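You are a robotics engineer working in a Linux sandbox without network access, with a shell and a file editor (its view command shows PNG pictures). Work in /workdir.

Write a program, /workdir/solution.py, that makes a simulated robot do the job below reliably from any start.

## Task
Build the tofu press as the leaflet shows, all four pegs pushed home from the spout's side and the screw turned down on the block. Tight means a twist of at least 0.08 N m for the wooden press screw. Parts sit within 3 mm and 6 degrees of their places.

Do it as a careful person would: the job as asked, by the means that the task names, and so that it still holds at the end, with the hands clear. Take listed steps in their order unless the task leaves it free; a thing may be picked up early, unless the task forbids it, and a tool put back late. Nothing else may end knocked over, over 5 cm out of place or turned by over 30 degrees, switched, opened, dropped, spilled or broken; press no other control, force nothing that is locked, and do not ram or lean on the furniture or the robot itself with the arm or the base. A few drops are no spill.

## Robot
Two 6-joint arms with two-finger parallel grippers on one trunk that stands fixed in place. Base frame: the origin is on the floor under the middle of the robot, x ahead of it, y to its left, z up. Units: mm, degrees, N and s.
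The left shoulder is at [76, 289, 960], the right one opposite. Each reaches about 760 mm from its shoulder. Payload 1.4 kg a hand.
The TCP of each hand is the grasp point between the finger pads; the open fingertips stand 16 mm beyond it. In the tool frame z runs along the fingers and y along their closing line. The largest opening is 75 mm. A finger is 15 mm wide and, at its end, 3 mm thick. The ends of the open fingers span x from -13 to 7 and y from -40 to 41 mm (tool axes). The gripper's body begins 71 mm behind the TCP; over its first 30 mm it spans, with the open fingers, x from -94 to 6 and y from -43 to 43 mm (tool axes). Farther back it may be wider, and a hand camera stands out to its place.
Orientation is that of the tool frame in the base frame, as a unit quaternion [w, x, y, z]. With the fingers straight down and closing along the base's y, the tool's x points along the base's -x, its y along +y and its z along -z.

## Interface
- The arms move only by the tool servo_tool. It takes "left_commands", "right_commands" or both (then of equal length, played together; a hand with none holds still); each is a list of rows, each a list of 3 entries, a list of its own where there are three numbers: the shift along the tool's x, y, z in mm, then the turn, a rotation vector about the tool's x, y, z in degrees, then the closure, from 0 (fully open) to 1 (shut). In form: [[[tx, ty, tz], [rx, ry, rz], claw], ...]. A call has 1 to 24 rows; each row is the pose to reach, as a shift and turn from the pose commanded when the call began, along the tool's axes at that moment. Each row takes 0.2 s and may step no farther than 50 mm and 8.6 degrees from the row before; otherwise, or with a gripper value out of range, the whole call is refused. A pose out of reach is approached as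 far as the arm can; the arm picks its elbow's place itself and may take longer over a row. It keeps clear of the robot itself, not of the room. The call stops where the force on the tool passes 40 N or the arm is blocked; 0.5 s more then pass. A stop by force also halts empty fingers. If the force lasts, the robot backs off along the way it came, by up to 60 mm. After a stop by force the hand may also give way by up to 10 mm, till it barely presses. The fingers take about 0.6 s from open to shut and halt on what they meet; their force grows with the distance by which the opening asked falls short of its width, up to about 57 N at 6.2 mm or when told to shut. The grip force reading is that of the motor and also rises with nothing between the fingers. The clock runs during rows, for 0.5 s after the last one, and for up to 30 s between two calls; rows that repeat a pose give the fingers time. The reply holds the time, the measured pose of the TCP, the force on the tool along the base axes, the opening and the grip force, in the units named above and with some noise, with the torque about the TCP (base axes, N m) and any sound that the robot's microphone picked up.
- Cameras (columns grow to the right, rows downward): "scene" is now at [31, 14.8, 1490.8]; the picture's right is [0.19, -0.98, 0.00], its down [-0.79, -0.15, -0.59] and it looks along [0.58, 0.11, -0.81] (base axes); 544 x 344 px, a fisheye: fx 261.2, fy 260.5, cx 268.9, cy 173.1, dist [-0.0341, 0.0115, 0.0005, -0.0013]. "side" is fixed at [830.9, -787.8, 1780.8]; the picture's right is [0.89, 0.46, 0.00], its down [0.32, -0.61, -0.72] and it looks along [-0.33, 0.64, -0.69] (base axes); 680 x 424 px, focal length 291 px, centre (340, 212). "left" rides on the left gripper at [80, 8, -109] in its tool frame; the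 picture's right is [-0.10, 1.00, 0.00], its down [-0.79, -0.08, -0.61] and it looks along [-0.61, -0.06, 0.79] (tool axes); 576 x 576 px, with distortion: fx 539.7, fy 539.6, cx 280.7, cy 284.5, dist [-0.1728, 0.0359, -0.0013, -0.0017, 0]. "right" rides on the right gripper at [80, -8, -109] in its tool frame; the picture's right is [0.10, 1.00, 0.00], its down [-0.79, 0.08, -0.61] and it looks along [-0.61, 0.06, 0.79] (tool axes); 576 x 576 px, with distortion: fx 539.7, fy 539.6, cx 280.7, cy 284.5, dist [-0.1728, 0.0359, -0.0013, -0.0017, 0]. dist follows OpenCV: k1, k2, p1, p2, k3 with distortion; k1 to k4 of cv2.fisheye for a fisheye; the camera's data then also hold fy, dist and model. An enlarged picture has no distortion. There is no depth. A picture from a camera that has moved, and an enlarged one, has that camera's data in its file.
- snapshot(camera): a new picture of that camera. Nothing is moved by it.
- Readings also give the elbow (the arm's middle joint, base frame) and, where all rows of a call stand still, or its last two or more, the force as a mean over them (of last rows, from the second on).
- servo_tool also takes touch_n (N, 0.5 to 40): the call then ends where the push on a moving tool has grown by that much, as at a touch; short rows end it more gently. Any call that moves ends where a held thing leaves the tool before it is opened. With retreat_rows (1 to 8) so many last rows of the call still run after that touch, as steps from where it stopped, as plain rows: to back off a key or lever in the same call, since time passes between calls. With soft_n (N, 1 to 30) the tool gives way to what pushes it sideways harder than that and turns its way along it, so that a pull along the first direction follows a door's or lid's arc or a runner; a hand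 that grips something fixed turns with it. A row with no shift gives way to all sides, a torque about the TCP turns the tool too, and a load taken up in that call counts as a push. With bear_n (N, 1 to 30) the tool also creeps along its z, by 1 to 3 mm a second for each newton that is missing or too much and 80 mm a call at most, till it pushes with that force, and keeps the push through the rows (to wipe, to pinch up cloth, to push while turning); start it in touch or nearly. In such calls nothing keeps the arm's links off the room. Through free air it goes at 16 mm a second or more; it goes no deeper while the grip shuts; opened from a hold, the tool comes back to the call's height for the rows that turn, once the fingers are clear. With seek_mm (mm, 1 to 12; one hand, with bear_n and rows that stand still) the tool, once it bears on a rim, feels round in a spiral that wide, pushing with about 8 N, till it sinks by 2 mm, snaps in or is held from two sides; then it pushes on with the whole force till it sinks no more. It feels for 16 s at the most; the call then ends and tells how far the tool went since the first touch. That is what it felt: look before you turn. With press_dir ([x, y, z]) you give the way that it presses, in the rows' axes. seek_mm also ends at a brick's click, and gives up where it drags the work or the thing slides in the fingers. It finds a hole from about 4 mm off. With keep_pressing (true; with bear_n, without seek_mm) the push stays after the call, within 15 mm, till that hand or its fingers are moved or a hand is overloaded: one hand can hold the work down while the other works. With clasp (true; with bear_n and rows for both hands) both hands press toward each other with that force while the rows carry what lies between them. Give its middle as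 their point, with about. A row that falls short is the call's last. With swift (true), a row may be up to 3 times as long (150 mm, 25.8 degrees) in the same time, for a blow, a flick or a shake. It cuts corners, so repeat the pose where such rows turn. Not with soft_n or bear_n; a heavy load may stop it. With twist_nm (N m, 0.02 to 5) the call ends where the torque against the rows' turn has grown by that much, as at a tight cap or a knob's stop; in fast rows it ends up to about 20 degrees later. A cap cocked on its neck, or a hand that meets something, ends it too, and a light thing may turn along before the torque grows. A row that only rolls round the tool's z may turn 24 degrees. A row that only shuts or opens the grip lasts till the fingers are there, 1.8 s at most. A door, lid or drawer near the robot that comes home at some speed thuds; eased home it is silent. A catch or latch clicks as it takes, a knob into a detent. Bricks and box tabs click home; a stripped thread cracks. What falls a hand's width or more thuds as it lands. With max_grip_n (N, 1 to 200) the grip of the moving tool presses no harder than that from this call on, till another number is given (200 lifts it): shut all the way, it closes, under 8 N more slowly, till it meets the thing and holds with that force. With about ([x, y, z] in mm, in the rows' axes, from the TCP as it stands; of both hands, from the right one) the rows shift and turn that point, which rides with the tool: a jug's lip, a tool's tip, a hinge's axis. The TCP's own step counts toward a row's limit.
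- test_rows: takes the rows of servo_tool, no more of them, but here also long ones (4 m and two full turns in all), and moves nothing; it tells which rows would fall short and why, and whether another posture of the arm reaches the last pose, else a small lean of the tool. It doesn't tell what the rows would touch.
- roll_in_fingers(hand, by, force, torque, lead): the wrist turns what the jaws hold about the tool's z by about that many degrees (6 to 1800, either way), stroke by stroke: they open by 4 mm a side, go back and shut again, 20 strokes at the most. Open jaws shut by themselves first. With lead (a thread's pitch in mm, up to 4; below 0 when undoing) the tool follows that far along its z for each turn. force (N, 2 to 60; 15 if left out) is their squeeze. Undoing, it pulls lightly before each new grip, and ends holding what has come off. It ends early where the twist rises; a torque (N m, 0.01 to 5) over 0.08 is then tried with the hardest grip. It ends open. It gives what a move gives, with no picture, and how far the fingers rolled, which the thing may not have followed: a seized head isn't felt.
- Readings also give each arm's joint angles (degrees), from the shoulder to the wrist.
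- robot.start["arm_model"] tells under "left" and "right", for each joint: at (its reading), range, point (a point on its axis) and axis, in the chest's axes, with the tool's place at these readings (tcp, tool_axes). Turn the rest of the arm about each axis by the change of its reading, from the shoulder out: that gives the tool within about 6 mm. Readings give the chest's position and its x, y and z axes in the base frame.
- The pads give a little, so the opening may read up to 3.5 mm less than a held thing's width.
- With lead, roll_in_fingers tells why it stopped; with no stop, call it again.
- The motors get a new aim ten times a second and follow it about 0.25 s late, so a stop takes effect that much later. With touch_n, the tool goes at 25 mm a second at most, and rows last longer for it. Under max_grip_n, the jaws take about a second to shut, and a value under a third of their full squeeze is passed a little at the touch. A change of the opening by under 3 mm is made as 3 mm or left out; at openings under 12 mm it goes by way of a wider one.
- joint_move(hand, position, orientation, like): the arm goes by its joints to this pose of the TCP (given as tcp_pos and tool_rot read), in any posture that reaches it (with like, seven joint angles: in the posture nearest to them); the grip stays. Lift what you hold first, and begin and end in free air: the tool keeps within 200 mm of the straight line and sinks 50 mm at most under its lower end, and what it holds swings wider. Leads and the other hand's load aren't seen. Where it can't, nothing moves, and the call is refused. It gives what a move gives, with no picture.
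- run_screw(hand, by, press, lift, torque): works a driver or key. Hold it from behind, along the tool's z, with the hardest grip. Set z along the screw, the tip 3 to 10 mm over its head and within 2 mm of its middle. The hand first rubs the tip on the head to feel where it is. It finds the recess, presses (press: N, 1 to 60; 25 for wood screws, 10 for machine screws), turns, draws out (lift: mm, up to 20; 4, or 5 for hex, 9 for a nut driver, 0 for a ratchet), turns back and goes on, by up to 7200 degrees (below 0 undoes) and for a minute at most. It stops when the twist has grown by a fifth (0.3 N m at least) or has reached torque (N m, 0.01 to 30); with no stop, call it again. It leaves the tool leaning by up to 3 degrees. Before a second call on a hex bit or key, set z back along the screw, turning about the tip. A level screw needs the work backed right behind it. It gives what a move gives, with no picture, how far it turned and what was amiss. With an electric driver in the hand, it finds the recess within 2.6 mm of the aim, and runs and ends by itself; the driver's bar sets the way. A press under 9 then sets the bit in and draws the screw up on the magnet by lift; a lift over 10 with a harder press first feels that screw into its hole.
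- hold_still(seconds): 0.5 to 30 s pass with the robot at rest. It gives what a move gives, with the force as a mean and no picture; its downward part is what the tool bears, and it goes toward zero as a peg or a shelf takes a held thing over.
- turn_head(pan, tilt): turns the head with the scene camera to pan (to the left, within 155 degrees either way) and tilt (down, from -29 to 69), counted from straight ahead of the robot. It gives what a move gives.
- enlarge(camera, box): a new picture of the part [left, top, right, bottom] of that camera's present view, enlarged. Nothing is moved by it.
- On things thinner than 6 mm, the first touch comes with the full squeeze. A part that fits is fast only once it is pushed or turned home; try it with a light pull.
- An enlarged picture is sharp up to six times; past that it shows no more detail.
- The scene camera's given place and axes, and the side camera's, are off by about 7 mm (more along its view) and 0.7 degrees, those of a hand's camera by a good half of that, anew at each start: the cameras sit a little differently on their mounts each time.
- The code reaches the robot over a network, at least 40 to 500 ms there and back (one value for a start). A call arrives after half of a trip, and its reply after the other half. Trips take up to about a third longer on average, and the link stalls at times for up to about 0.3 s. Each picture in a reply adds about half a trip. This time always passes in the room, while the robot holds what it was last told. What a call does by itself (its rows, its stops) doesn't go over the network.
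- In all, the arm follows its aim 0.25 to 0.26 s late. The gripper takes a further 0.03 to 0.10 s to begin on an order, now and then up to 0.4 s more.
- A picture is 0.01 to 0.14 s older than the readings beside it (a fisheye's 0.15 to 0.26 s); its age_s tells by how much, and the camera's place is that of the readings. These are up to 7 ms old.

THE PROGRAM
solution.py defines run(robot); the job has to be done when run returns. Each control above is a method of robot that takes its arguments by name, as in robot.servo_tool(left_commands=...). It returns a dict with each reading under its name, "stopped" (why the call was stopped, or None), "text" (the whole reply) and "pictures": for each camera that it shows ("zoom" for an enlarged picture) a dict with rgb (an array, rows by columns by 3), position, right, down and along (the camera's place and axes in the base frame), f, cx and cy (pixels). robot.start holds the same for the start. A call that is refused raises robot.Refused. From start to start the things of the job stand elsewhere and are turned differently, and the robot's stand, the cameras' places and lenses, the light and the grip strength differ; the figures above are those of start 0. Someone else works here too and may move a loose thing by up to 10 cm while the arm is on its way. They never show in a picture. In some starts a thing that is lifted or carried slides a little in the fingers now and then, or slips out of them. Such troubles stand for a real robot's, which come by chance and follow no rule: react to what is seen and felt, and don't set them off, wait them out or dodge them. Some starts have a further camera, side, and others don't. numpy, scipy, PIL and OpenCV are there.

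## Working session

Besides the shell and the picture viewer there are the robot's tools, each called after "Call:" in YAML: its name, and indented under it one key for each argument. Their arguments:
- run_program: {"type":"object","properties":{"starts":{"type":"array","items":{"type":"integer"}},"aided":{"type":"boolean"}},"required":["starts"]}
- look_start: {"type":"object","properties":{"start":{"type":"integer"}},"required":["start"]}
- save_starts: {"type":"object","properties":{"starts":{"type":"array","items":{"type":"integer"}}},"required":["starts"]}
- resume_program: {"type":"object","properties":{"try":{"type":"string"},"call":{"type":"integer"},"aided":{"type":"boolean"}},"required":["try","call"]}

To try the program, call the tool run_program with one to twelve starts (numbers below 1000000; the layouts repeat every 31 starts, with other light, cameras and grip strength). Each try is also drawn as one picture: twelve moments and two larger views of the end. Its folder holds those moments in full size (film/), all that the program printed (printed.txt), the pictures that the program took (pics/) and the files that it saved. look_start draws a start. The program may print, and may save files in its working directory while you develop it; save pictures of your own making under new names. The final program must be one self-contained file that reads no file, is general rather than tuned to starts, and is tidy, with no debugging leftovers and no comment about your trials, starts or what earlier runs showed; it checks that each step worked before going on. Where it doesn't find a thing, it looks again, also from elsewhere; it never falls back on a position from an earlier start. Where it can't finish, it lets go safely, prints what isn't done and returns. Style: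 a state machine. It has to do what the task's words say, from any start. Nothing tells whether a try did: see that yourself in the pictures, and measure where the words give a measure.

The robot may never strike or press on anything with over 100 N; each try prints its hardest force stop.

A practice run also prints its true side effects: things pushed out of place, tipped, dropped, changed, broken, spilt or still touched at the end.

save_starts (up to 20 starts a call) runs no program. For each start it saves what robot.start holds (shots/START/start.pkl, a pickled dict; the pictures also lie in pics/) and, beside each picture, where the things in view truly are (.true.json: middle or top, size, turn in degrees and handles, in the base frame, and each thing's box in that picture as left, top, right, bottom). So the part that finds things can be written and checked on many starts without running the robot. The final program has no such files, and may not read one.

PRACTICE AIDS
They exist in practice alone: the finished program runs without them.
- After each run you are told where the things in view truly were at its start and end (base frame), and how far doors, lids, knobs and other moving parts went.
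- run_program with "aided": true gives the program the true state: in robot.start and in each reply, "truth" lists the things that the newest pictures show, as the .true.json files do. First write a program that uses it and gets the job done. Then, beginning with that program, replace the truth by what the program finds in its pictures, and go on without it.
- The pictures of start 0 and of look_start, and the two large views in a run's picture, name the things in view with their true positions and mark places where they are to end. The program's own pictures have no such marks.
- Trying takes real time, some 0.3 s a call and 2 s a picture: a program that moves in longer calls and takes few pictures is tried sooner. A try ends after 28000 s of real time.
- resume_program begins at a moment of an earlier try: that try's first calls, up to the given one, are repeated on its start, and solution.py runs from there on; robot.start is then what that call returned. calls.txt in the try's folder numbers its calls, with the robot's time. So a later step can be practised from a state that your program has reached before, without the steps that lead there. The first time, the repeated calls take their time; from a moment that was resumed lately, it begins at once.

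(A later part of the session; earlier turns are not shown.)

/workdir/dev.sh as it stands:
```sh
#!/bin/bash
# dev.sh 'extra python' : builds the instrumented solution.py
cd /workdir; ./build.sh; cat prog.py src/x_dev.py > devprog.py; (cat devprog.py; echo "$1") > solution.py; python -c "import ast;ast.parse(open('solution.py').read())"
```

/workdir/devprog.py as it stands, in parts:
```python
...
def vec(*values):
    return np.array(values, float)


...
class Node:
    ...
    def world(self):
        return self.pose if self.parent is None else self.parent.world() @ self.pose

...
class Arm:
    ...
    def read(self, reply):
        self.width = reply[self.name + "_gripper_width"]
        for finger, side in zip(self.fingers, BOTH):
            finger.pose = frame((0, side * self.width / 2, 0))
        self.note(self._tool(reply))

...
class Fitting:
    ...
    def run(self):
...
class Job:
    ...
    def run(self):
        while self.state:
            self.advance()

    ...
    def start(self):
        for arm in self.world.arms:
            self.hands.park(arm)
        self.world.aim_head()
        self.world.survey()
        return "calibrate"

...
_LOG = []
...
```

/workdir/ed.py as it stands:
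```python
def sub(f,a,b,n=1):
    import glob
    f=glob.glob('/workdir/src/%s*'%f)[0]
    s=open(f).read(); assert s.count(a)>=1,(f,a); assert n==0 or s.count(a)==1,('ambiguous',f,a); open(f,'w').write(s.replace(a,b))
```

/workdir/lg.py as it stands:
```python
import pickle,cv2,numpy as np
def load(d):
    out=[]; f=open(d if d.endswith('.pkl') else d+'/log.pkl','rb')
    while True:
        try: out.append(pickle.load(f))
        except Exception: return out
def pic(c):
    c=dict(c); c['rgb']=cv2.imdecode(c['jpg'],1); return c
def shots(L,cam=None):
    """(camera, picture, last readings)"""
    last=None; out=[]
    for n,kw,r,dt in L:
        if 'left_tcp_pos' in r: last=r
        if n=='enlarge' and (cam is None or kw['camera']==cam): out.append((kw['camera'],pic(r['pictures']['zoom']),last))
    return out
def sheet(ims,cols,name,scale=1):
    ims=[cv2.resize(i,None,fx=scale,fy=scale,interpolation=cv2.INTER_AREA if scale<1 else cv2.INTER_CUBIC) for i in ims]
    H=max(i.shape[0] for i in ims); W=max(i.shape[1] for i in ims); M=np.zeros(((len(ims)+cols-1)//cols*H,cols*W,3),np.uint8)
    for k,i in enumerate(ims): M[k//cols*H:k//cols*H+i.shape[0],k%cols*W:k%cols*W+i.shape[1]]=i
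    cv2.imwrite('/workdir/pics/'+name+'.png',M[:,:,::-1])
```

Call:
run_program:
  starts: [1,4,11,13,6,8]
  aided: true

```text
start 1: the program ran to its end; ended at 0 s after 0 calls; force stops 0; side effects: none; picture: runs/010_start1/film.png
truly, at the start (base frame, mm): tofu press base middle [538.0, -38.0, 771.0], turned -91.0 degrees; long side board middle [613.0, 288.0, 781.0], turned -88.0 degrees; long side board middle [558.0, 286.0, 781.0], turned -88.0 degrees; short end board middle [501.0, 329.0, 777.0], turned -88.0 degrees; short end board middle [446.0, 327.0, 777.0], turned -88.0 degrees; slatted drain grate middle [357.0, -336.0, 755.0], turned -88.0 degrees; press lid middle [460.0, -332.0, 776.0], turned -88.0 degrees; round pressure block middle [479.0, 186.0, 760.0], turned -167.0 degrees; press upright middle [605.0, -328.0, 757.0], turned 2.0 degrees; press upright middle [543.0, -331.0, 757.0], turned 2.0 degrees; cross beam middle [475.0, -463.0, 758.0], turned 2.0 degrees; locking peg middle [364.0, 380.0, 755.0], turned -88.0 degrees; locking peg middle [366.0, 336.0, 755.0], turned -88.0 degrees; locking peg middle [368.0, 292.0, 755.0], turned -88.0 degrees; locking peg middle [370.0, 248.0, 755.0], turned -88.0 degrees; wooden press screw middle [337.0, -92.0, 749.0], turned -141.0 degrees
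truly, at the end (base frame, mm): tofu press base middle [538.0, -38.0, 771.0], turned -91.0 degrees; long side board middle [613.0, 288.0, 781.0], turned -88.0 degrees; long side board middle [558.0, 286.0, 781.0], turned -88.0 degrees; short end board middle [501.0, 329.0, 777.0], turned -88.0 degrees; short end board middle [446.0, 327.0, 777.0], turned -88.0 degrees; slatted drain grate middle [357.0, -336.0, 755.0], turned -88.0 degrees; press lid middle [460.0, -332.0, 776.0], turned -88.0 degrees; round pressure block middle [479.0, 186.0, 760.0], turned -167.0 degrees; press upright middle [605.0, -328.0, 757.0], turned 2.0 degrees; press upright middle [543.0, -331.0, 757.0], turned 2.0 degrees; cross beam middle [475.0, -463.0, 758.0], turned 2.0 degrees; locking peg middle [364.0, 380.0, 755.0], turned -88.0 degrees; locking peg middle [366.0, 336.0, 755.0], turned -88.0 degrees; locking peg middle [368.0, 292.0, 755.0], turned -88.0 degrees; locking peg middle [370.0, 248.0, 755.0], turned -88.0 degrees; wooden press screw middle [337.0, -92.0, 749.0], turned -141.0 degrees
"solution.py", line 1457, in free
    before = np.polyval(self.world.edge, centres[..., 1]) - 20 - centres[..., 0]
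             ~~~~~~~~~~^^^^^^^^^^^^^^^^^^^^^^^^^^^^^^^^^^
    for pv in p:
              ^
TypeError: iteration over a 0-d array

steps 0 troubles 0 calls 0 clock 0.0 cpu 1

start 4: the program ran to its end; ended at 0 s after 0 calls; force stops 0; side effects: none; picture: runs/010_start4/film.png
truly, at the start (base frame, mm): tofu press base middle [594.0, 14.0, 771.0], turned -93.0 degrees; long side board middle [661.0, 338.0, 781.0], turned -90.0 degrees; long side board middle [606.0, 338.0, 781.0], turned -90.0 degrees; short end board middle [552.0, 384.0, 777.0], turned -90.0 degrees; short end board middle [497.0, 384.0, 777.0], turned -90.0 degrees; slatted drain grate middle [384.0, -101.0, 748.0], turned -109.0 degrees; press lid middle [512.0, -277.0, 776.0], turned -94.0 degrees; round pressure block middle [419.0, 153.0, 753.0], turned 17.0 degrees; press upright middle [656.0, -289.0, 757.0], turned -4.0 degrees; press upright middle [594.0, -285.0, 757.0], turned -4.0 degrees; cross beam middle [512.0, -409.0, 758.0], turned -4.0 degrees; locking peg middle [417.0, 441.0, 755.0], turned -90.0 degrees; locking peg middle [417.0, 397.0, 755.0], turned -90.0 degrees; locking peg middle [417.0, 353.0, 755.0], turned -90.0 degrees; locking peg middle [416.0, 309.0, 755.0], turned -90.0 degrees; wooden press screw middle [423.0, 68.0, 749.0], turned 87.0 degrees
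truly, at the end (base frame, mm): tofu press base middle [594.0, 14.0, 771.0], turned -93.0 degrees; long side board middle [661.0, 338.0, 781.0], turned -90.0 degrees; long side board middle [606.0, 338.0, 781.0], turned -90.0 degrees; short end board middle [552.0, 384.0, 777.0], turned -90.0 degrees; short end board middle [497.0, 384.0, 777.0], turned -90.0 degrees; slatted drain grate middle [384.0, -101.0, 748.0], turned -109.0 degrees; press lid middle [512.0, -277.0, 776.0], turned -94.0 degrees; round pressure block middle [419.0, 153.0, 753.0], turned 17.0 degrees; press upright middle [656.0, -289.0, 757.0], turned -4.0 degrees; press upright middle [594.0, -285.0, 757.0], turned -4.0 degrees; cross beam middle [512.0, -409.0, 758.0], turned -4.0 degrees; locking peg middle [417.0, 441.0, 755.0], turned -90.0 degrees; locking peg middle [417.0, 397.0, 755.0], turned -90.0 degrees; locking peg middle [417.0, 353.0, 755.0], turned -90.0 degrees; locking peg middle [416.0, 309.0, 755.0], turned -90.0 degrees; wooden press screw middle [423.0, 68.0, 749.0], turned 87.0 degrees
"solution.py", line 1457, in free
    before = np.polyval(self.world.edge, centres[..., 1]) - 20 - centres[..., 0]
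             ~~~~~~~~~~^^^^^^^^^^^^^^^^^^^^^^^^^^^^^^^^^^
    for pv in p:
              ^
TypeError: iteration over a 0-d array

steps 0 troubles 0 calls 0 clock 0.0 cpu 1

start 11: the program ran to its end; ended at 0 s after 0 calls; force stops 0; side effects: none; picture: runs/010_start11/film.png
truly, at the start (base frame, mm): tofu press base middle [535.0, -89.0, 771.0], turned -88.0 degrees; long side board middle [620.0, 225.0, 781.0], turned -90.0 degrees; long side board middle [565.0, 225.0, 781.0], turned -90.0 degrees; short end board middle [510.0, 270.0, 777.0], turned -90.0 degrees; short end board middle [455.0, 270.0, 777.0], turned -90.0 degrees; slatted drain grate middle [349.0, -371.0, 755.0], turned -88.0 degrees; press lid middle [452.0, -368.0, 776.0], turned -88.0 degrees; round pressure block middle [355.0, -51.0, 753.0], turned 73.0 degrees; press upright middle [597.0, -365.0, 757.0], turned 2.0 degrees; press upright middle [535.0, -367.0, 757.0], turned 2.0 degrees; cross beam middle [466.0, -499.0, 758.0], turned 2.0 degrees; locking peg middle [375.0, 327.0, 755.0], turned -90.0 degrees; locking peg middle [375.0, 283.0, 755.0], turned -90.0 degrees; locking peg middle [375.0, 239.0, 755.0], turned -90.0 degrees; locking peg middle [375.0, 195.0, 755.0], turned -90.0 degrees; wooden press screw middle [288.0, 120.0, 749.0], turned -117.0 degrees
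truly, at the end (base frame, mm): tofu press base middle [535.0, -89.0, 771.0], turned -88.0 degrees; long side board middle [620.0, 225.0, 781.0], turned -90.0 degrees; long side board middle [565.0, 225.0, 781.0], turned -90.0 degrees; short end board middle [510.0, 270.0, 777.0], turned -90.0 degrees; short end board middle [455.0, 270.0, 777.0], turned -90.0 degrees; slatted drain grate middle [349.0, -371.0, 755.0], turned -88.0 degrees; press lid middle [452.0, -368.0, 776.0], turned -88.0 degrees; round pressure block middle [355.0, -51.0, 753.0], turned 73.0 degrees; press upright middle [597.0, -365.0, 757.0], turned 2.0 degrees; press upright middle [535.0, -367.0, 757.0], turned 2.0 degrees; cross beam middle [466.0, -499.0, 758.0], turned 2.0 degrees; locking peg middle [375.0, 327.0, 755.0], turned -90.0 degrees; locking peg middle [375.0, 283.0, 755.0], turned -90.0 degrees; locking peg middle [375.0, 239.0, 755.0], turned -90.0 degrees; locking peg middle [375.0, 195.0, 755.0], turned -90.0 degrees; wooden press screw middle [288.0, 120.0, 749.0], turned -117.0 degrees
"solution.py", line 1457, in free
    before = np.polyval(self.world.edge, centres[..., 1]) - 20 - centres[..., 0]
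             ~~~~~~~~~~^^^^^^^^^^^^^^^^^^^^^^^^^^^^^^^^^^
    for pv in p:
              ^
TypeError: iteration over a 0-d array

steps 0 troubles 0 calls 0 clock 0.0 cpu 1

start 13: the program ran to its end; ended at 0 s after 0 calls; force stops 0; side effects: none; picture: runs/010_start13/film.png
truly, at the start (base frame, mm): tofu press base middle [573.0, -50.0, 771.0], turned -89.0 degrees; long side board middle [670.0, 275.0, 781.0], turned -90.0 degrees; long side board middle [615.0, 275.0, 781.0], turned -90.0 degrees; short end board middle [560.0, 320.0, 777.0], turned -90.0 degrees; short end board middle [505.0, 320.0, 777.0], turned -90.0 degrees; slatted drain grate middle [414.0, -316.0, 755.0], turned -91.0 degrees; press lid middle [517.0, -317.0, 776.0], turned -91.0 degrees; round pressure block middle [359.0, 53.0, 753.0], turned -94.0 degrees; press upright middle [662.0, -322.0, 757.0], turned -1.0 degrees; press upright middle [600.0, -321.0, 757.0], turned -1.0 degrees; cross beam middle [525.0, -450.0, 758.0], turned -1.0 degrees; locking peg middle [425.0, 377.0, 755.0], turned -90.0 degrees; locking peg middle [425.0, 333.0, 755.0], turned -90.0 degrees; locking peg middle [425.0, 289.0, 755.0], turned -90.0 degrees; locking peg middle [425.0, 245.0, 755.0], turned -90.0 degrees; wooden press screw middle [479.0, 513.0, 749.0], turned -157.0 degrees
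truly, at the end (base frame, mm): tofu press base middle [573.0, -50.0, 771.0], turned -89.0 degrees; long side board middle [670.0, 275.0, 781.0], turned -90.0 degrees; long side board middle [615.0, 275.0, 781.0], turned -90.0 degrees; short end board middle [560.0, 320.0, 777.0], turned -90.0 degrees; short end board middle [505.0, 320.0, 777.0], turned -90.0 degrees; slatted drain grate middle [414.0, -316.0, 755.0], turned -91.0 degrees; press lid middle [517.0, -317.0, 776.0], turned -91.0 degrees; round pressure block middle [359.0, 53.0, 753.0], turned -94.0 degrees; press upright middle [662.0, -322.0, 757.0], turned -1.0 degrees; press upright middle [600.0, -321.0, 757.0], turned -1.0 degrees; cross beam middle [525.0, -450.0, 758.0], turned -1.0 degrees; locking peg middle [425.0, 377.0, 755.0], turned -90.0 degrees; locking peg middle [425.0, 333.0, 755.0], turned -90.0 degrees; locking peg middle [425.0, 289.0, 755.0], turned -90.0 degrees; locking peg middle [425.0, 245.0, 755.0], turned -90.0 degrees; wooden press screw middle [479.0, 513.0, 749.0], turned -157.0 degrees
"solution.py", line 1457, in free
    before = np.polyval(self.world.edge, centres[..., 1]) - 20 - centres[..., 0]
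             ~~~~~~~~~~^^^^^^^^^^^^^^^^^^^^^^^^^^^^^^^^^^
    for pv in p:
              ^
TypeError: iteration over a 0-d array

steps 0 troubles 0 calls 0 clock 0.0 cpu 1

start 6: the program ran to its end; ended at 0 s after 0 calls; force stops 0; side effects: none; picture: runs/010_start6/film.png
truly, at the start (base frame, mm): tofu press base middle [469.0, -140.0, 771.0], turned -90.0 degrees; long side board middle [570.0, 175.0, 781.0], turned -90.0 degrees; long side board middle [515.0, 175.0, 781.0], turned -90.0 degrees; short end board middle [460.0, 220.0, 777.0], turned -90.0 degrees; short end board middle [405.0, 220.0, 777.0], turned -90.0 degrees; slatted drain grate middle [288.0, -226.0, 748.0], turned -178.0 degrees; press lid middle [415.0, -421.0, 776.0], turned -87.0 degrees; round pressure block middle [430.0, 92.0, 760.0], turned -90.0 degrees; press upright middle [560.0, -415.0, 757.0], turned 3.0 degrees; press upright middle [498.0, -418.0, 757.0], turned 3.0 degrees; cross beam middle [433.0, -552.0, 758.0], turned 3.0 degrees; locking peg middle [325.0, 277.0, 755.0], turned -90.0 degrees; locking peg middle [325.0, 233.0, 755.0], turned -90.0 degrees; locking peg middle [325.0, 189.0, 755.0], turned -90.0 degrees; locking peg middle [325.0, 145.0, 755.0], turned -90.0 degrees; wooden press screw middle [476.0, 380.0, 749.0], turned -38.0 degrees
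truly, at the end (base frame, mm): tofu press base middle [469.0, -140.0, 771.0], turned -90.0 degrees; long side board middle [570.0, 175.0, 781.0], turned -90.0 degrees; long side board middle [515.0, 175.0, 781.0], turned -90.0 degrees; short end board middle [460.0, 220.0, 777.0], turned -90.0 degrees; short end board middle [405.0, 220.0, 777.0], turned -90.0 degrees; slatted drain grate middle [288.0, -226.0, 748.0], turned -178.0 degrees; press lid middle [415.0, -421.0, 776.0], turned -87.0 degrees; round pressure block middle [430.0, 92.0, 760.0], turned -90.0 degrees; press upright middle [560.0, -415.0, 757.0], turned 3.0 degrees; press upright middle [498.0, -418.0, 757.0], turned 3.0 degrees; cross beam middle [433.0, -552.0, 758.0], turned 3.0 degrees; locking peg middle [325.0, 277.0, 755.0], turned -90.0 degrees; locking peg middle [325.0, 233.0, 755.0], turned -90.0 degrees; locking peg middle [325.0, 189.0, 755.0], turned -90.0 degrees; locking peg middle [325.0, 145.0, 755.0], turned -90.0 degrees; wooden press screw middle [476.0, 380.0, 749.0], turned -38.0 degrees
"solution.py", line 1457, in free
    before = np.polyval(self.world.edge, centres[..., 1]) - 20 - centres[..., 0]
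             ~~~~~~~~~~^^^^^^^^^^^^^^^^^^^^^^^^^^^^^^^^^^
    for pv in p:
              ^
TypeError: iteration over a 0-d array

steps 0 troubles 0 calls 0 clock 0.0 cpu 1

start 8: the program ran to its end; ended at 0 s after 0 calls; force stops 0; side effects: none; picture: runs/010_start8/film.png
truly, at the start (base frame, mm): tofu press base middle [575.0, 59.0, 771.0], turned -90.0 degrees; long side board middle [663.0, 373.0, 781.0], turned -91.0 degrees; long side board middle [608.0, 374.0, 781.0], turned -91.0 degrees; short end board middle [553.0, 419.0, 777.0], turned -91.0 degrees; short end board middle [498.0, 420.0, 777.0], turned -91.0 degrees; slatted drain grate middle [415.0, -232.0, 755.0], turned 85.0 degrees; press lid middle [511.0, -232.0, 776.0], turned -94.0 degrees; round pressure block middle [370.0, 170.0, 753.0], turned 18.0 degrees; press upright middle [656.0, -243.0, 757.0], turned -4.0 degrees; press upright middle [594.0, -239.0, 757.0], turned -4.0 degrees; cross beam middle [513.0, -364.0, 758.0], turned -4.0 degrees; locking peg middle [419.0, 478.0, 755.0], turned -91.0 degrees; locking peg middle [419.0, 434.0, 755.0], turned -91.0 degrees; locking peg middle [418.0, 390.0, 755.0], turned -91.0 degrees; locking peg middle [418.0, 346.0, 755.0], turned -91.0 degrees; wooden press screw middle [384.0, 52.0, 749.0], turned 57.0 degrees
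truly, at the end (base frame, mm): tofu press base middle [575.0, 59.0, 771.0], turned -90.0 degrees; long side board middle [663.0, 373.0, 781.0], turned -91.0 degrees; long side board middle [608.0, 374.0, 781.0], turned -91.0 degrees; short end board middle [553.0, 419.0, 777.0], turned -91.0 degrees; short end board middle [498.0, 420.0, 777.0], turned -91.0 degrees; slatted drain grate middle [415.0, -232.0, 755.0], turned 85.0 degrees; press lid middle [511.0, -232.0, 776.0], turned -94.0 degrees; round pressure block middle [370.0, 170.0, 753.0], turned 18.0 degrees; press upright middle [656.0, -243.0, 757.0], turned -4.0 degrees; press upright middle [594.0, -239.0, 757.0], turned -4.0 degrees; cross beam middle [513.0, -364.0, 758.0], turned -4.0 degrees; locking peg middle [419.0, 478.0, 755.0], turned -91.0 degrees; locking peg middle [419.0, 434.0, 755.0], turned -91.0 degrees; locking peg middle [418.0, 390.0, 755.0], turned -91.0 degrees; locking peg middle [418.0, 346.0, 755.0], turned -91.0 degrees; wooden press screw middle [384.0, 52.0, 749.0], turned 57.0 degrees
"solution.py", line 1457, in free
    before = np.polyval(self.world.edge, centres[..., 1]) - 20 - centres[..., 0]
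             ~~~~~~~~~~^^^^^^^^^^^^^^^^^^^^^^^^^^^^^^^^^^
    for pv in p:
              ^
TypeError: iteration over a 0-d array

steps 0 troubles 0 calls 0 clock 0.0 cpu 1
```

```bash
cd /workdir && python - <<'E'
from ed import sub
sub('55','''        self.edge = self.top = None
''','''        self.edge, self.top = vec(0, 0), None
''')
sub('55','part is self.base and self.edge is None','part is self.base and self.top is None')
E
./dev.sh 'STOP=lambda job: job.troubles>=2 or sum(p.step is not None for p in job.world.parts)>=2'
cat > smoke.py <<'E'
# runs the instrumented program offline against logged pictures, only to catch coding errors
import os,shutil,fake
from devprog import *
import devprog
from lg import load,pic,shots
L=load('runs/005_start1'); start=dict(L[0][2]); start['pictures']={k:pic(c) for k,c in start['pictures'].items()}
tiles=[c for _,c,_ in shots(L,'scene')[:4]]; hand={n:[c for _,c,_ in shots(L,n)] for n in('left','right')}
class F(fake.Fake):
    k=0
    @property
    def job(s): return devprog._LOG[0].job
    def turn_head(s,**k): return dict(s.r)
    def snapshot(s,**k): return dict(pictures=dict(scene=tiles[0]))
    def enlarge(s,camera,box):
        if camera=='scene': s.k+=1; return dict(pictures=dict(zoom=tiles[(s.k-1)%4]))
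        T=s.T[camera]@[a for a in s.job.world.arms if a.name==camera][0].mount
        return dict(pictures=dict(zoom=dict(hand[camera][0],position=T[:3,3],right=T[:3,0],down=T[:3,1],along=T[:3,2])))
shutil.rmtree('/tmp/smoke',ignore_errors=True); os.makedirs('/tmp/smoke'); os.chdir('/tmp/smoke')
devprog.STOP=lambda job: job.troubles>=2
run(F(start)); print(open('dev.txt').read()[:3000])
E
OMP_NUM_THREADS=1 python smoke.py 2>&1 | cut -c1-200 | tail -40
```

```text
fetch: the screw is not where it was expected
fetch: the screw is not where it was expected
steps 0 troubles 2 calls 38 clock 0.0 cpu 41
   0    0.0 START
   1    0.0     move l 17 err [ 0.5 -0.4  0. ] [ 0.   0.  -0.1]  bias [-0. -0.  0.  0. -0. -0.] F [0.4 0.  0.4] w 75.0
   2    0.0     move r 14 err [ 0.6  0.5 -0. ] [ 0.  -0.   0.1]  bias [-0.  0. -0.  0.  0. -0.] F [-0.7 -0.5 -0.2] w 75.0
   8    0.0   survey 13s missing [] moved []
   8    0.0 CALIBRATE
   9    0.0     move l 14 err [ 0.4  1.1 -0. ] [ 0.  -0.   0.1]  bias [ 0. -0.  0.  0. -0.  0.] F [0.4 0.  0.4] w 75.0
  10    0.0   look left 2.5s F:11 F:9 left!15 base!9 long!12 long!13 end!14 end!22 block!18 peg!24 peg!4 peg!10 hand [ 0. -0.  0.][ 0. -0. -0.] | 
  11    0.0     move l 10 err [0.3 0.7 0. ] [0.  0.  0.2]  bias [ 0.1 -0.   0.   0.  -0.  -0. ] F [0.4 0.  0.4] w 24.999999999999993
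  12    0.0   look left 2.4s F:7 F:4 left!12 right!11 base!15 lid!1 long!26 block!0 screw:0 hand [ 0. -0.  0.][-0. -0.  0.] | 
  13    0.0     move l 17 err [ 0.2  0.4 -0. ] [-0.  0.  0.]  bias [ 0.1 -0.   0.   0.  -0.   0. ] F [0.4 0.  0.4] w 50.0
  14    0.0   look left 2.4s F:6 F:9 left!6 base!9 long!19 long!11 end!15 end!13 block!23 peg!18 hand [0. 0. 0.][0. 0. 0.] | 
  15    0.0     move l 20 err [ 0.9 -0.7  0. ] [ 0.   0.  -0.2]  bias [ 0. -0. -0.  0. -0. -0.] F [0.4 0.  0.4] w 50.0
  16    0.0     move r 12 err [ 0.1 -1.1 -0. ] [-0.  -0.  -0.1]  bias [ 0.  0. -0.  0. -0.  0.] F [-0.7 -0.5 -0.2] w 75.0
  17    0.0   look right 2.2s F:10 F:16 right!3 base!20 grate!6 uprig!32 uprig!20 lid!16 screw!0 beam:14 hand [0. 0. 0.][-0. -0.  0.] | 
  18    0.0     move r 10 err [ 0.1 -0.7  0. ] [-0.   0.  -0.2]  bias [ 0.1  0.  -0.   0.  -0.  -0. ] F [-0.7 -0.5 -0.2] w 24.999999999999993
  19    0.0   look right 3.4s F:8 F:5 left!7 right!10 base!22 grate!1 uprig!16 uprig!1 lid!12 long!2 end!2 end!1 screw!13 block!3 peg:22 peg:14 hand [0. 0. 0.][-0.  0.  0.] | 
  20    0.0     move r 15 err [ 0.2 -0.4 -0. ] [ 0.  0. -0.]  bias [ 0.1 -0.   0.   0.   0.   0. ] F [-0.7 -0.5 -0.2] w 50.0
  21    0.0   look right 1.5s F:9 F:4 right!8 base!17 beam!0 grate!23 uprig!2 uprig!17 lid!16 screw!0 hand [-0.  0.  0.][-0.  0.  0.] | 
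  21    0.0 CHOOSE
  21    0.0 PLAN screw right cost 7.3 w57 [319.7 -67.2 754.2] [ 0.  0. -1.] step None None 0
  21    0.0 FETCH
  22    0.0     move r 8 err [-0.9  0.9 -0. ] [-0.  -0.   0.3]  bias [ 0. -0.  0.  0. -0.  0.] F [-0.7 -0.5 -0.2] w 75.0
  23    0.0   look right 0.6s right!35 base!17 grate!1 lid!1 screw!27 beam:1 uprig:5 uprig:2 hand [0. 0. 0.][ 0. -0.  0.] | 
  24    0.0   look head 0.2s left:62 right:47 base:84 beam:82 grate:88 uprig:87 long:80 long:71 end:77 end:72  | 
  24    0.0 TROUBLE: the screw is not where it was expected
  24    0.0 TROUBLE
  24    0.0 RECOVER
  25    0.0     move r 19 err [ 0.7  0.6 -0. ] [ 0.  -0.   0.1]  bias [-0. -0.  0.  0.  0. -0.] F [-0.7 -0.5 -0.2] w 75.0
  29    0.0   survey 1s missing [] moved []
  29    0.0 CHOOSE
  29    0.0 PLAN screw right cost 7.3 w57 [319.7 -67.  754.6] [-0.  0. -1.] step None None 0
  29    0.0 FETCH
  30    0.0     move r 19 err [ 0.8 -0.9 -0. ] [-0.  -0.
```

Call:
run_program:
  starts: [1,11,13]
  aided: true

```text
start 1: the program ran to its end; ended at 128 s after 47 calls; force stops 0; side effects: tofu screw on the floor; tofu base is still touched; picture: runs/011_start1/film.png
truly, at the start (base frame, mm): tofu press base middle [538.0, -38.0, 771.0], turned -91.0 degrees; long side board middle [613.0, 288.0, 781.0], turned -88.0 degrees; long side board middle [558.0, 286.0, 781.0], turned -88.0 degrees; short end board middle [501.0, 329.0, 777.0], turned -88.0 degrees; short end board middle [446.0, 327.0, 777.0], turned -88.0 degrees; slatted drain grate middle [357.0, -336.0, 755.0], turned -88.0 degrees; press lid middle [460.0, -332.0, 776.0], turned -88.0 degrees; round pressure block middle [479.0, 186.0, 760.0], turned -167.0 degrees; press upright middle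 [605.0, -328.0, 757.0], turned 2.0 degrees; press upright middle [543.0, -331.0, 757.0], turned 2.0 degrees; cross beam middle [475.0, -463.0, 758.0], turned 2.0 degrees; locking peg middle [364.0, 380.0, 755.0], turned -88.0 degrees; locking peg middle [366.0, 336.0, 755.0], turned -88.0 degrees; locking peg middle [368.0, 292.0, 755.0], turned -88.0 degrees; locking peg middle [370.0, 248.0, 755.0], turned -88.0 degrees; wooden press screw middle [337.0, -92.0, 749.0], turned -141.0 degrees
truly, at the end (base frame, mm): tofu press base middle [336.0, -515.0, 880.0], turned -90.0 degrees; long side board middle [613.0, 288.0, 781.0], turned -88.0 degrees; long side board middle [558.0, 286.0, 781.0], turned -88.0 degrees; short end board middle [501.0, 329.0, 777.0], turned -88.0 degrees; short end board middle [446.0, 327.0, 777.0], turned -88.0 degrees; slatted drain grate middle [261.0, -557.0, 755.0], turned -134.0 degrees; press lid middle [296.0, -660.0, 776.0], turned -115.0 degrees; round pressure block middle [479.0, 186.0, 760.0], turned -167.0 degrees; press upright middle [427.0, -762.0, 757.0], turned -40.0 degrees; press upright middle [338.0, -738.0, 771.0], turned -116.0 degrees; cross beam middle [247.0, -744.0, 758.0], turned -44.0 degrees; locking peg middle [364.0, 380.0, 755.0], turned -88.0 degrees; locking peg middle [366.0, 336.0, 755.0], turned -88.0 degrees; locking peg middle [368.0, 292.0, 755.0], turned -88.0 degrees; locking peg middle [370.0, 248.0, 755.0], turned -88.0 degrees; wooden press screw middle [143.0, -652.0, 9.0], turned -38.0 degrees
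drag: the right arm was stopped: out of reach
recover: the right arm was stopped: out of reach
steps 0 troubles 2 calls 47 clock 127.5 cpu 24

start 11: the program ran to its end; ended at 119 s after 48 calls; force stops 0; side effects: tofu base is still touched; picture: runs/011_start11/film.png
truly, at the start (base frame, mm): tofu press base middle [535.0, -89.0, 771.0], turned -88.0 degrees; long side board middle [620.0, 225.0, 781.0], turned -90.0 degrees; long side board middle [565.0, 225.0, 781.0], turned -90.0 degrees; short end board middle [510.0, 270.0, 777.0], turned -90.0 degrees; short end board middle [455.0, 270.0, 777.0], turned -90.0 degrees; slatted drain grate middle [349.0, -371.0, 755.0], turned -88.0 degrees; press lid middle [452.0, -368.0, 776.0], turned -88.0 degrees; round pressure block middle [355.0, -51.0, 753.0], turned 73.0 degrees; press upright middle [597.0, -365.0, 757.0], turned 2.0 degrees; press upright middle [535.0, -367.0, 757.0], turned 2.0 degrees; cross beam middle [466.0, -499.0, 758.0], turned 2.0 degrees; locking peg middle [375.0, 327.0, 755.0], turned -90.0 degrees; locking peg middle [375.0, 283.0, 755.0], turned -90.0 degrees; locking peg middle [375.0, 239.0, 755.0], turned -90.0 degrees; locking peg middle [375.0, 195.0, 755.0], turned -90.0 degrees; wooden press screw middle [288.0, 120.0, 749.0], turned -117.0 degrees
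truly, at the end (base frame, mm): tofu press base middle [326.0, -521.0, 893.0], turned -84.0 degrees; long side board middle [620.0, 225.0, 781.0], turned -90.0 degrees; long side board middle [565.0, 225.0, 781.0], turned -90.0 degrees; short end board middle [510.0, 270.0, 777.0], turned -90.0 degrees; short end board middle [455.0, 270.0, 777.0], turned -90.0 degrees; slatted drain grate middle [269.0, -575.0, 755.0], turned -114.0 degrees; press lid middle [326.0, -658.0, 788.0], turned -97.0 degrees; round pressure block middle [407.0, 404.0, 753.0], turned 133.0 degrees; press upright middle [498.0, -700.0, 757.0], turned -23.0 degrees; press upright middle [412.0, -696.0, 757.0], turned 12.0 degrees; cross beam middle [321.0, -755.0, 758.0], turned -24.0 degrees; locking peg middle [375.0, 327.0, 755.0], turned -90.0 degrees; locking peg middle [375.0, 283.0, 755.0], turned -90.0 degrees; locking peg middle [375.0, 239.0, 755.0], turned -90.0 degrees; locking peg middle [375.0, 195.0, 755.0], turned -90.0 degrees; wooden press screw middle [288.0, 120.0, 749.0], turned -117.0 degrees
drag: the right arm was stopped: out of reach
recover: the right arm was stopped: out of reach
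steps 0 troubles 2 calls 48 clock 118.7 cpu 23

start 13: the program ran to its end; ended at 122 s after 46 calls; force stops 0; side effects: tofu tray tipped; tofu tray on the floor; tofu grate on the floor; tofu lid on the floor; tofu post on the floor; tofu post on the floor; picture: runs/011_start13/film.png
truly, at the start (base frame, mm): tofu press base middle [573.0, -50.0, 771.0], turned -89.0 degrees; long side board middle [670.0, 275.0, 781.0], turned -90.0 degrees; long side board middle [615.0, 275.0, 781.0], turned -90.0 degrees; short end board middle [560.0, 320.0, 777.0], turned -90.0 degrees; short end board middle [505.0, 320.0, 777.0], turned -90.0 degrees; slatted drain grate middle [414.0, -316.0, 755.0], turned -91.0 degrees; press lid middle [517.0, -317.0, 776.0], turned -91.0 degrees; round pressure block middle [359.0, 53.0, 753.0], turned -94.0 degrees; press upright middle [662.0, -322.0, 757.0], turned -1.0 degrees; press upright middle [600.0, -321.0, 757.0], turned -1.0 degrees; cross beam middle [525.0, -450.0, 758.0], turned -1.0 degrees; locking peg middle [425.0, 377.0, 755.0], turned -90.0 degrees; locking peg middle [425.0, 333.0, 755.0], turned -90.0 degrees; locking peg middle [425.0, 289.0, 755.0], turned -90.0 degrees; locking peg middle [425.0, 245.0, 755.0], turned -90.0 degrees; wooden press screw middle [479.0, 513.0, 749.0], turned -157.0 degrees
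truly, at the end (base frame, mm): tofu press base middle [323.0, -516.0, 883.0], turned -89.0 degrees; long side board middle [670.0, 275.0, 781.0], turned -90.0 degrees; long side board middle [615.0, 275.0, 781.0], turned -90.0 degrees; short end board middle [560.0, 320.0, 777.0], turned -90.0 degrees; short end board middle [505.0, 320.0, 777.0], turned -90.0 degrees; slatted drain grate middle [336.0, -1193.0, 23.0], turned 178.0 degrees; press lid middle [506.0, -1183.0, 94.0], turned -67.0 degrees; round pressure block middle [392.0, 487.0, 753.0], turned -54.0 degrees; press upright middle [617.0, -1153.0, 36.0], turned 148.0 degrees; press upright middle [658.0, -986.0, 12.0], turned -73.0 degrees; cross beam middle [655.0, -797.0, 21.0], turned -1.0 degrees; locking peg middle [425.0, 377.0, 755.0], turned -90.0 degrees; locking peg middle [425.0, 333.0, 755.0], turned -90.0 degrees; locking peg middle [425.0, 289.0, 755.0], turned -90.0 degrees; locking peg middle [425.0, 245.0, 755.0], turned -90.0 degrees; wooden press screw middle [479.0, 513.0, 749.0], turned -157.0 degrees
drag: the right arm was stopped: out of reach
recover: the right arm was stopped: out of reach
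steps 0 troubles 2 calls 46 clock 122.3 cpu 24
```

```bash
cd /workdir && cut -c1-210 runs/011_start11/dev.txt | sed 's/  */ /g'; python -c "
from lg import *
L=load('runs/011_start11')
for n,kw,r,_ in L:
    if 'out of reach' in r.get('text',''): print(r['n'],r['text'][:600])"
```

```text
 0 0.0 START
 1 4.1 move l 15 err [1.1 0.9 1.6] [ 0.7 -0.3 0. ] bias [-0.1 0.1 0. 0.1 -0.1 -0.1] F [ 0.3 0.5 -0.1] w 75.1
 2 8.4 move r 16 err [-0.3 1.9 1.2] [-0.1 0.4 -0. ] bias [-0.1 0. 0. -0.1 -0.1 -0.1] F [-1.2 2. -1.8] w 75.1
 8 10.0 survey 12s missing [] moved []
 8 10.0 CALIBRATE
 9 27.8 move l 15 err [-1.1 1.1 -0. ] [-0.3 0.6 -0.1] bias [ 0. 0. 0.1 -0. 0.1 0.1] F [-1.1 0.4 -0.8] w 75.1
 10 27.8 look left 0.9s F:9 F:14 left:82 base:68 long:87 long!0 end:69 end:75 screw:88 peg:84 peg:80 peg:85 peg:80 hand [-4.1 12.8 -1.3][ 1.5 3.6 -1.1] | 
 11 32.0 move l 10 err [ 0.4 1. -2.8] [0.3 0.4 0.5] bias [ 0.1 -0.2 0.1 -0. 0.1 -0. ] F [ 1.2 -0.8 0.7] w 24.8
 12 32.0 look left 0.7s F:9 F:9 left:75 right:73 base:67 beam:80 lid:81 long:81 end:70 block:59 hand [-1. 3.8 -1.4][ 0.5 0.4 -0.2] | 
 13 37.4 move l 17 err [-1.3 0.6 0.8] [ 0. 0.2 -0.4] bias [ 0.1 -0. -0. -0. 0.1 0.1] F [-1. 2.1 -1.2] w 49.6
 14 37.4 look left 0.7s F:12 F:13 left:75 base:82 long:77 long:72 end:79 end:78 peg:80 peg:91 hand [-0.8 -4.2 -9. ][0. 0.3 0.2] | 
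 16 45.0 move l 24 err [-0.7 -1.8 -0.6] [0. 0.3 0.1] bias [ 0. 0.1 -0.2 0. 0. 0. ] F [-0.1 -1.3 -0.8] w 49.6
 17 47.9 move r 10 err [-1.3 -1. 0.5] [ 0.1 -0. 0.1] bias [-0.1 0.1 -0.1 -0.1 -0.1 -0. ] F [-1.2 0.1 0.5] w 75.1
 18 47.9 look right 0.7s F:9 F:9 right:74 base:77 grate:84 uprig:80 uprig:86 lid:74 hand [-5.7 4.8 -1.6][-1. 2.1 1.3] | 
 19 51.9 move r 10 err [ 0.7 -0.5 -0.8] [-0.2 0.1 -0.4] bias [-0.1 0. -0. -0.1 -0.2 -0.2] F [-0.1 0.5 -0.3] w 24.5
 20 51.9 look right 0.8s F:9 F:9 left:75 right:74 base:77 uprig:64 uprig:84 lid:78 end:62 block:52 peg:68 hand [ 0.8 1.1 -0.2][-0. 0.1 0.3] | 
 21 57.4 move r 17 err [-2.5 -0.8 -2.5] [0. 0.9 0.4] bias [-0. -0. -0.1 -0.2 0. 0. ] F [-2. -1.5 -1.2] w 49.6
 22 57.4 look right 0.6s F:12 F:9 right:84 base:79 beam:96 grate:87 uprig:81 uprig:80 lid:84 hand [ 1.1 0.5 -1.1][-0.1 0.3 -0.1] | 
 22 57.4 CHOOSE
 22 57.4 PLAN block left cost 2.7 w45 [353.8 -42.9 763.1] [-0.3 -0.2 -0.9] step None None 0
 22 57.4 FETCH
 23 64.6 move r 15 err [1.5 0.4 0.8] [-0.5 -0.1 -0. ] bias [-0.1 0.1 -0.1 -0.1 -0.1 -0.1] F [ 0.5 -0.5 -0.6] w 49.6
 25 71.3 move l 25 err [ 2.7 -0.1 3.4] [-0.1 -0.7 -0.2] bias [ 0. 0.2 -0. -0.1 -0.1 0.1] F [ 0.5 -0.5 0.5] w 64.6
 26 71.3 look left 0.1s left:90 base:50 block:98 hand [ 0.2 -0.9 0.4][-0.1 0.1 -0. ] | 
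 27 73.6 move l 4 err [0.8 1.2 0.3] [ 0.3 -0.1 0.2] bias [ 0.1 0.1 0. -0.2 -0.2 0.1] F [-3.3 2.6 -0.8] w 64.6
 28 75.5 move l 5 err [0.4 1. 1.3] [0.2 0.1 0.3] bias [ 0.1 0.2 0. -0.3 -0.2 -0. ] F [-3.5 2.8 1.1] w 64.6
 29 77.2 jaws (0,) -> 43.5 hand [ 0.4 -0.9 0.4][-0.2 -0.2 -0.1]
 30 79.1 move l 5 err [-0.6 0. -6.4] [ 0.1 0.3 -0.1] bias [ 0.1 -0.1 0.1 -0.1 -0.2 -0. ] F [ 0. -0.1 -1.2] w 43.5
 31 79.1 look left 0.3s left:60 base:42 block:72 hand [-0.9 -0.3 -0.8][ 0. 0.1 -0.2] | 
 31 79.1 LAY_DOWN
 33 86.9 move l 26 err [-1. 1.5 2.7] [ 0.2 -0.2 -0.2] bias [ 0.2 0.1 0. -0.2 -0.3 0.1] F [-0.4 -1.3 -0.2] w 43.5
 34 86.9 look left 0.2s left:56 end:85 block:66 hand [6.3 0.1 0.8][-0.1 0. 0.2] | block[-4.3 -0.2 3.3][ 0.1 -1.4 0. ]
 35 89.2 move l 4 err [ 0.6 -1.4 1.3] [-0. -0.1 -0.3] bias [ 0.1 0.2 0. -0.3 -0.2 0.1] F [-0.2 -0.4 0.1] w 43.5
 36 90.9 move l 4 err [ 0.8 -1.7 1.5] [-0.2 -0.2 -0.1] bias [ 0.1 0.2 0. -0.3 -0.2 0.1] F [-0.9 0. 0. ] w 43.5
 38 93.2 jaws (np.float64(65.2),) -> 65.3 hand [-0. -0. -0.1][-0. 0. -0.]
 39 95.4 move l 6 err [-0.1 -2.3 -2.5] [-0.2 0. 0.2] bias [ 0. 0.1 -0.2 -0. -0.1 0. ] F [-1.2 0.7 -0.6] w 65.3
 40 95.4 look left 0.2s left:64 end:86 block:98 hand [ 0.4 0.5 -0.5][-0. 0.1 0.1] | block[ 0.2 -2. 0. ][ 0. -0. 0.]
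 40 95.4 CHOOSE
 40 95.4 PLAN base right cost 2.7 w26 [438.6 -85.7 763.5] [ 0.5 0. -0.9] step None None 0
 40 95.4 FETCH
 41 100.9 move l 18 err [ 2. -0.8 -1.1] [-0.2 -0.1 0.3] bias [-0. 0. -0.1 -0. -0.1 -0.1] F [0.7 1. 0.7] w 65.3
 42 105.9 move r 20 err [ 3.1 -1.4 0.6] [-0.1 0.2 0.1] bias [ 0. -0.1 0.1 -0.3 0. 0. ] F [ 0.4 -0.2 0.1] w 45.6
 43 105.9 look right 0.2s base:78 long:72 hand [ 0.4 -0. -0.8][-0. -0.1 0. ] | 
 44 107.9 move r 3 err [0. 0.1 0.6] [0.2 0. 0. ] bias [ 0. -0. 0.1 -0.3 0.1 0. ] F [ 0.7 1. -0.5] w 45.6
 45 109.9 move r 5 err [-1.6 0. 0.2] [-0.2 -0.1 0.1] bias [-0. 0.1 -0. -0.2 -0. 0. ] F [-0.7 0.7 1. ] w 45.6
 46 111.0 jaws (0,) -> 25.8 hand [-0.1 -0. 0. ][-0. 0. -0.]
 46 111.0 DRAG
 47 114.0 TROUBLE: the right arm was stopped: out of reach
 47 114.0 move r 14 err [35.8 2. -1.7] [ 0.1 -1.1 0.5] push [-5.6 -0. -0. ] bias [-0. 0.1 -0. -0.2 -0. 0. ] F [9.1 0.5 2.4] w 25.8
 47 114.0 TROUBLE
 47 114.0 RECOVER
 48 118.7 TROUBLE: the right arm was stopped: out of reach
 48 118.7 move r 19 err [ 53. 3.9 -21.9] [-3.5 8.7 3.6] bias [-0. 0.1 -0. -0.2 -0. 0. ] F [ 1.5 1.2 -10.9] w 25.8
 48 118.7 TROUBLE
47 clock: 114.0
left_tcp_pos: [231.3, 529.7, 1009.0]
left_tool_rot: [0.001, -0.003, 1.0, -0.002]
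left_force: [-0.1, 1.0, -0.1]
left_ft_torque: [-0.01, -0.02, 0.02]
left_gripper_width: 65.3
left_grasp_force: 0.0
left_joint angles: [-47.0, 9.8, 0.0, 87.3, 83.0, 89.8, -46.6]
left_elbow: [103.9, 348.0, 1220.1]
right_tcp_pos: [356.8, -81.3, 766.0]
right_tool_rot: [0.275, 0.004, 0.961, 0.024]
right_force: [9.1, 0.5, 2.4]
right_ft_torque: [-0.24, 0.23, 0.01]
right_gripper_width: 25.8
right_grasp_force: 57.7
right_joint angles: [40.5, 26.3, 0.0, 130.1, -3.4, 108.0, 36.6]
right_elbow: [164.2, -211.0, 1196
48 clock: 118.7
left_tcp_pos: [231.3, 529.6, 1009.0]
left_tool_rot: [0.001, -0.003, 1.0, -0.002]
left_force: [0.1, 0.6, 0.2]
left_ft_torque: [-0.02, -0.01, 0.02]
left_gripper_width: 65.3
left_grasp_force: 0.1
left_joint angles: [-47.0, 9.8, 0.0, 87.3, 83.0, 89.8, -46.6]
left_elbow: [104.0, 346.9, 1220.1]
right_tcp_pos: [282.7, -525.5, 987.1]
right_tool_rot: [-0.075, -0.028, 0.996, -0.027]
right_force: [1.5, 1.2, -10.9]
right_ft_torque: [0.0, 0.1, 0.09]
right_gripper_width: 25.8
right_grasp_force: 56.4
right_joint angles: [-36.3, 21.1, 0.0, 79.9, 83.9, 97.7, -39.2]
right_elbow: [153.1, -368.0, 120
```

```bash
cd /workdir && python -c "
from lg import *
L=load('runs/011_start11')
for n,kw,r,_ in L:
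    if 'out of reach' in r.get('text',''): print(r['n'],r['text'][480:]); print(np.round([x[0] for x in kw['right_commands']]).tolist())
ims=[cv2.imread('runs/011_start11/ov/%04d.jpg'%k)[:,:,::-1] for k in (10,12,14,26,31,34)]
sheet(ims,3,'m',0.9)"; grep -h "F:" runs/011_start1{,3}/dev.txt | cut -c1-60
```

```text
47 ight_grasp_force: 57.7
right_joint angles: [40.5, 26.3, 0.0, 130.1, -3.4, 108.0, 36.6]
right_elbow: [164.2, -211.0, 1196.9]
right hand out of reach, approached as far as the arm can: row 11 (row 11: the arm would meet the robot's body; short by 5.0 mm and 0.0 degrees)
right joints allow a turn about the tool's z of: [80.0, -160.0]
chest position: [0.1, 0.1, 960.0]
chest axes: [[1.0, 0.0, -0.0001], [0.0, 1.0, 0.0], [0.0001, 0.0, 1.0]]
head pan, tilt: [-0.1, 52.0]
[[35.0, -2.0, -12.0], [74.0, -11.0, -15.0], [80.0, -11.0, -19.0], [87.0, -11.0, -24.0], [94.0, -12.0, -28.0], [101.0, -12.0, -33.0], [107.0, -12.0, -37.0], [114.0, -12.0, -42.0], [121.0, -12.0, -46.0], [127.0, -13.0, -51.0], [134.0, -13.0, -55.0], [140.0, -13.0, -60.0], [147.0, -13.0, -64.0], [153.0, -13.0, -69.0], [153.0, -13.0, -69.0]]
48 right_grasp_force: 56.4
right_joint angles: [-36.3, 21.1, 0.0, 79.9, 83.9, 97.7, -39.2]
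right_elbow: [153.1, -368.0, 1206.0]
right hand out of reach, approached as far as the arm can: row 20 (row 20: joint 4 at its end (1 is at the shoulder); short by 5.0 mm and 0.0 degrees)
right joints allow a turn about the tool's z of: [10.0, -80.0]
chest position: [0.1, -0.0, 960.0]
chest axes: [[1.0, 0.0, -0.0001], [0.0, 1.0, 0.0002], [0.0001, -0.0002, 1.0]]
head pan, tilt: [-0.1, 52.0]
[[-19.0, -11.0, -1.0], [-29.0, -25.0, -1.0], [-40.0, -43.0, -2.0], [-53.0, -65.0, -5.0], [-67.0, -92.0, -9.0], [-80.0, -124.0, -17.0], [-93.0, -162.0, -29.0], [-102.0, -203.0, -46.0], [-106.0, -224.0, -56.0], [-108.0, -245.0, -68.0], [-109.0, -266.0, -80.0], [-108.0, -286.0, -94.0], [-107.0, -305.0, -108.0], [-104.0, -324.0, -123.0], [-96.0, -356.0, -153.0], [-86.0, -381.0, -183.0], [-76.0, -400.0, -210.0], [-65.0, -414.0, -234.0], [-56.0, -423.0, -254.0], [-47.0, -430.0, -271.0], [-40.0, -434.0, -286.0], [-33.0, -437.0, -299.0], [-31.0, -436.0, -293.0]]
  10   27.6   look left 1.0s F:10 F:17 left:77 base:75 long:
  12   32.0   look left 0.7s F:9 F:9 left:76 right:77 base:7
  14   37.5   look left 0.7s F:9 F:17 left:79 base:81 long:8
  17   47.4   look right 0.7s F:10 F:10 right:76 base:89 gra
  19   51.9   look right 0.8s F:9 F:11 left:78 right:79 base
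  21   57.8   look right 0.7s F:18 F:9 right:87 base:83 beam
  10   28.5   look left 1.0s F:9 F:10 left:89 base!34 long!3
  12   33.1   look left 0.7s F:9 F:9 left:82 right:85 base:7
  14   38.5   look left 0.8s F:8 F:20 left:79 base:81 long:8
  17   49.0   look right 0.7s F:9 F:10 right:88 base:74 beam
  19   53.1   look right 1.1s F:10 F:9 left:75 right:76 base
  21   58.9   look right 0.6s F:12 F:9 right:85 base:75 beam
```

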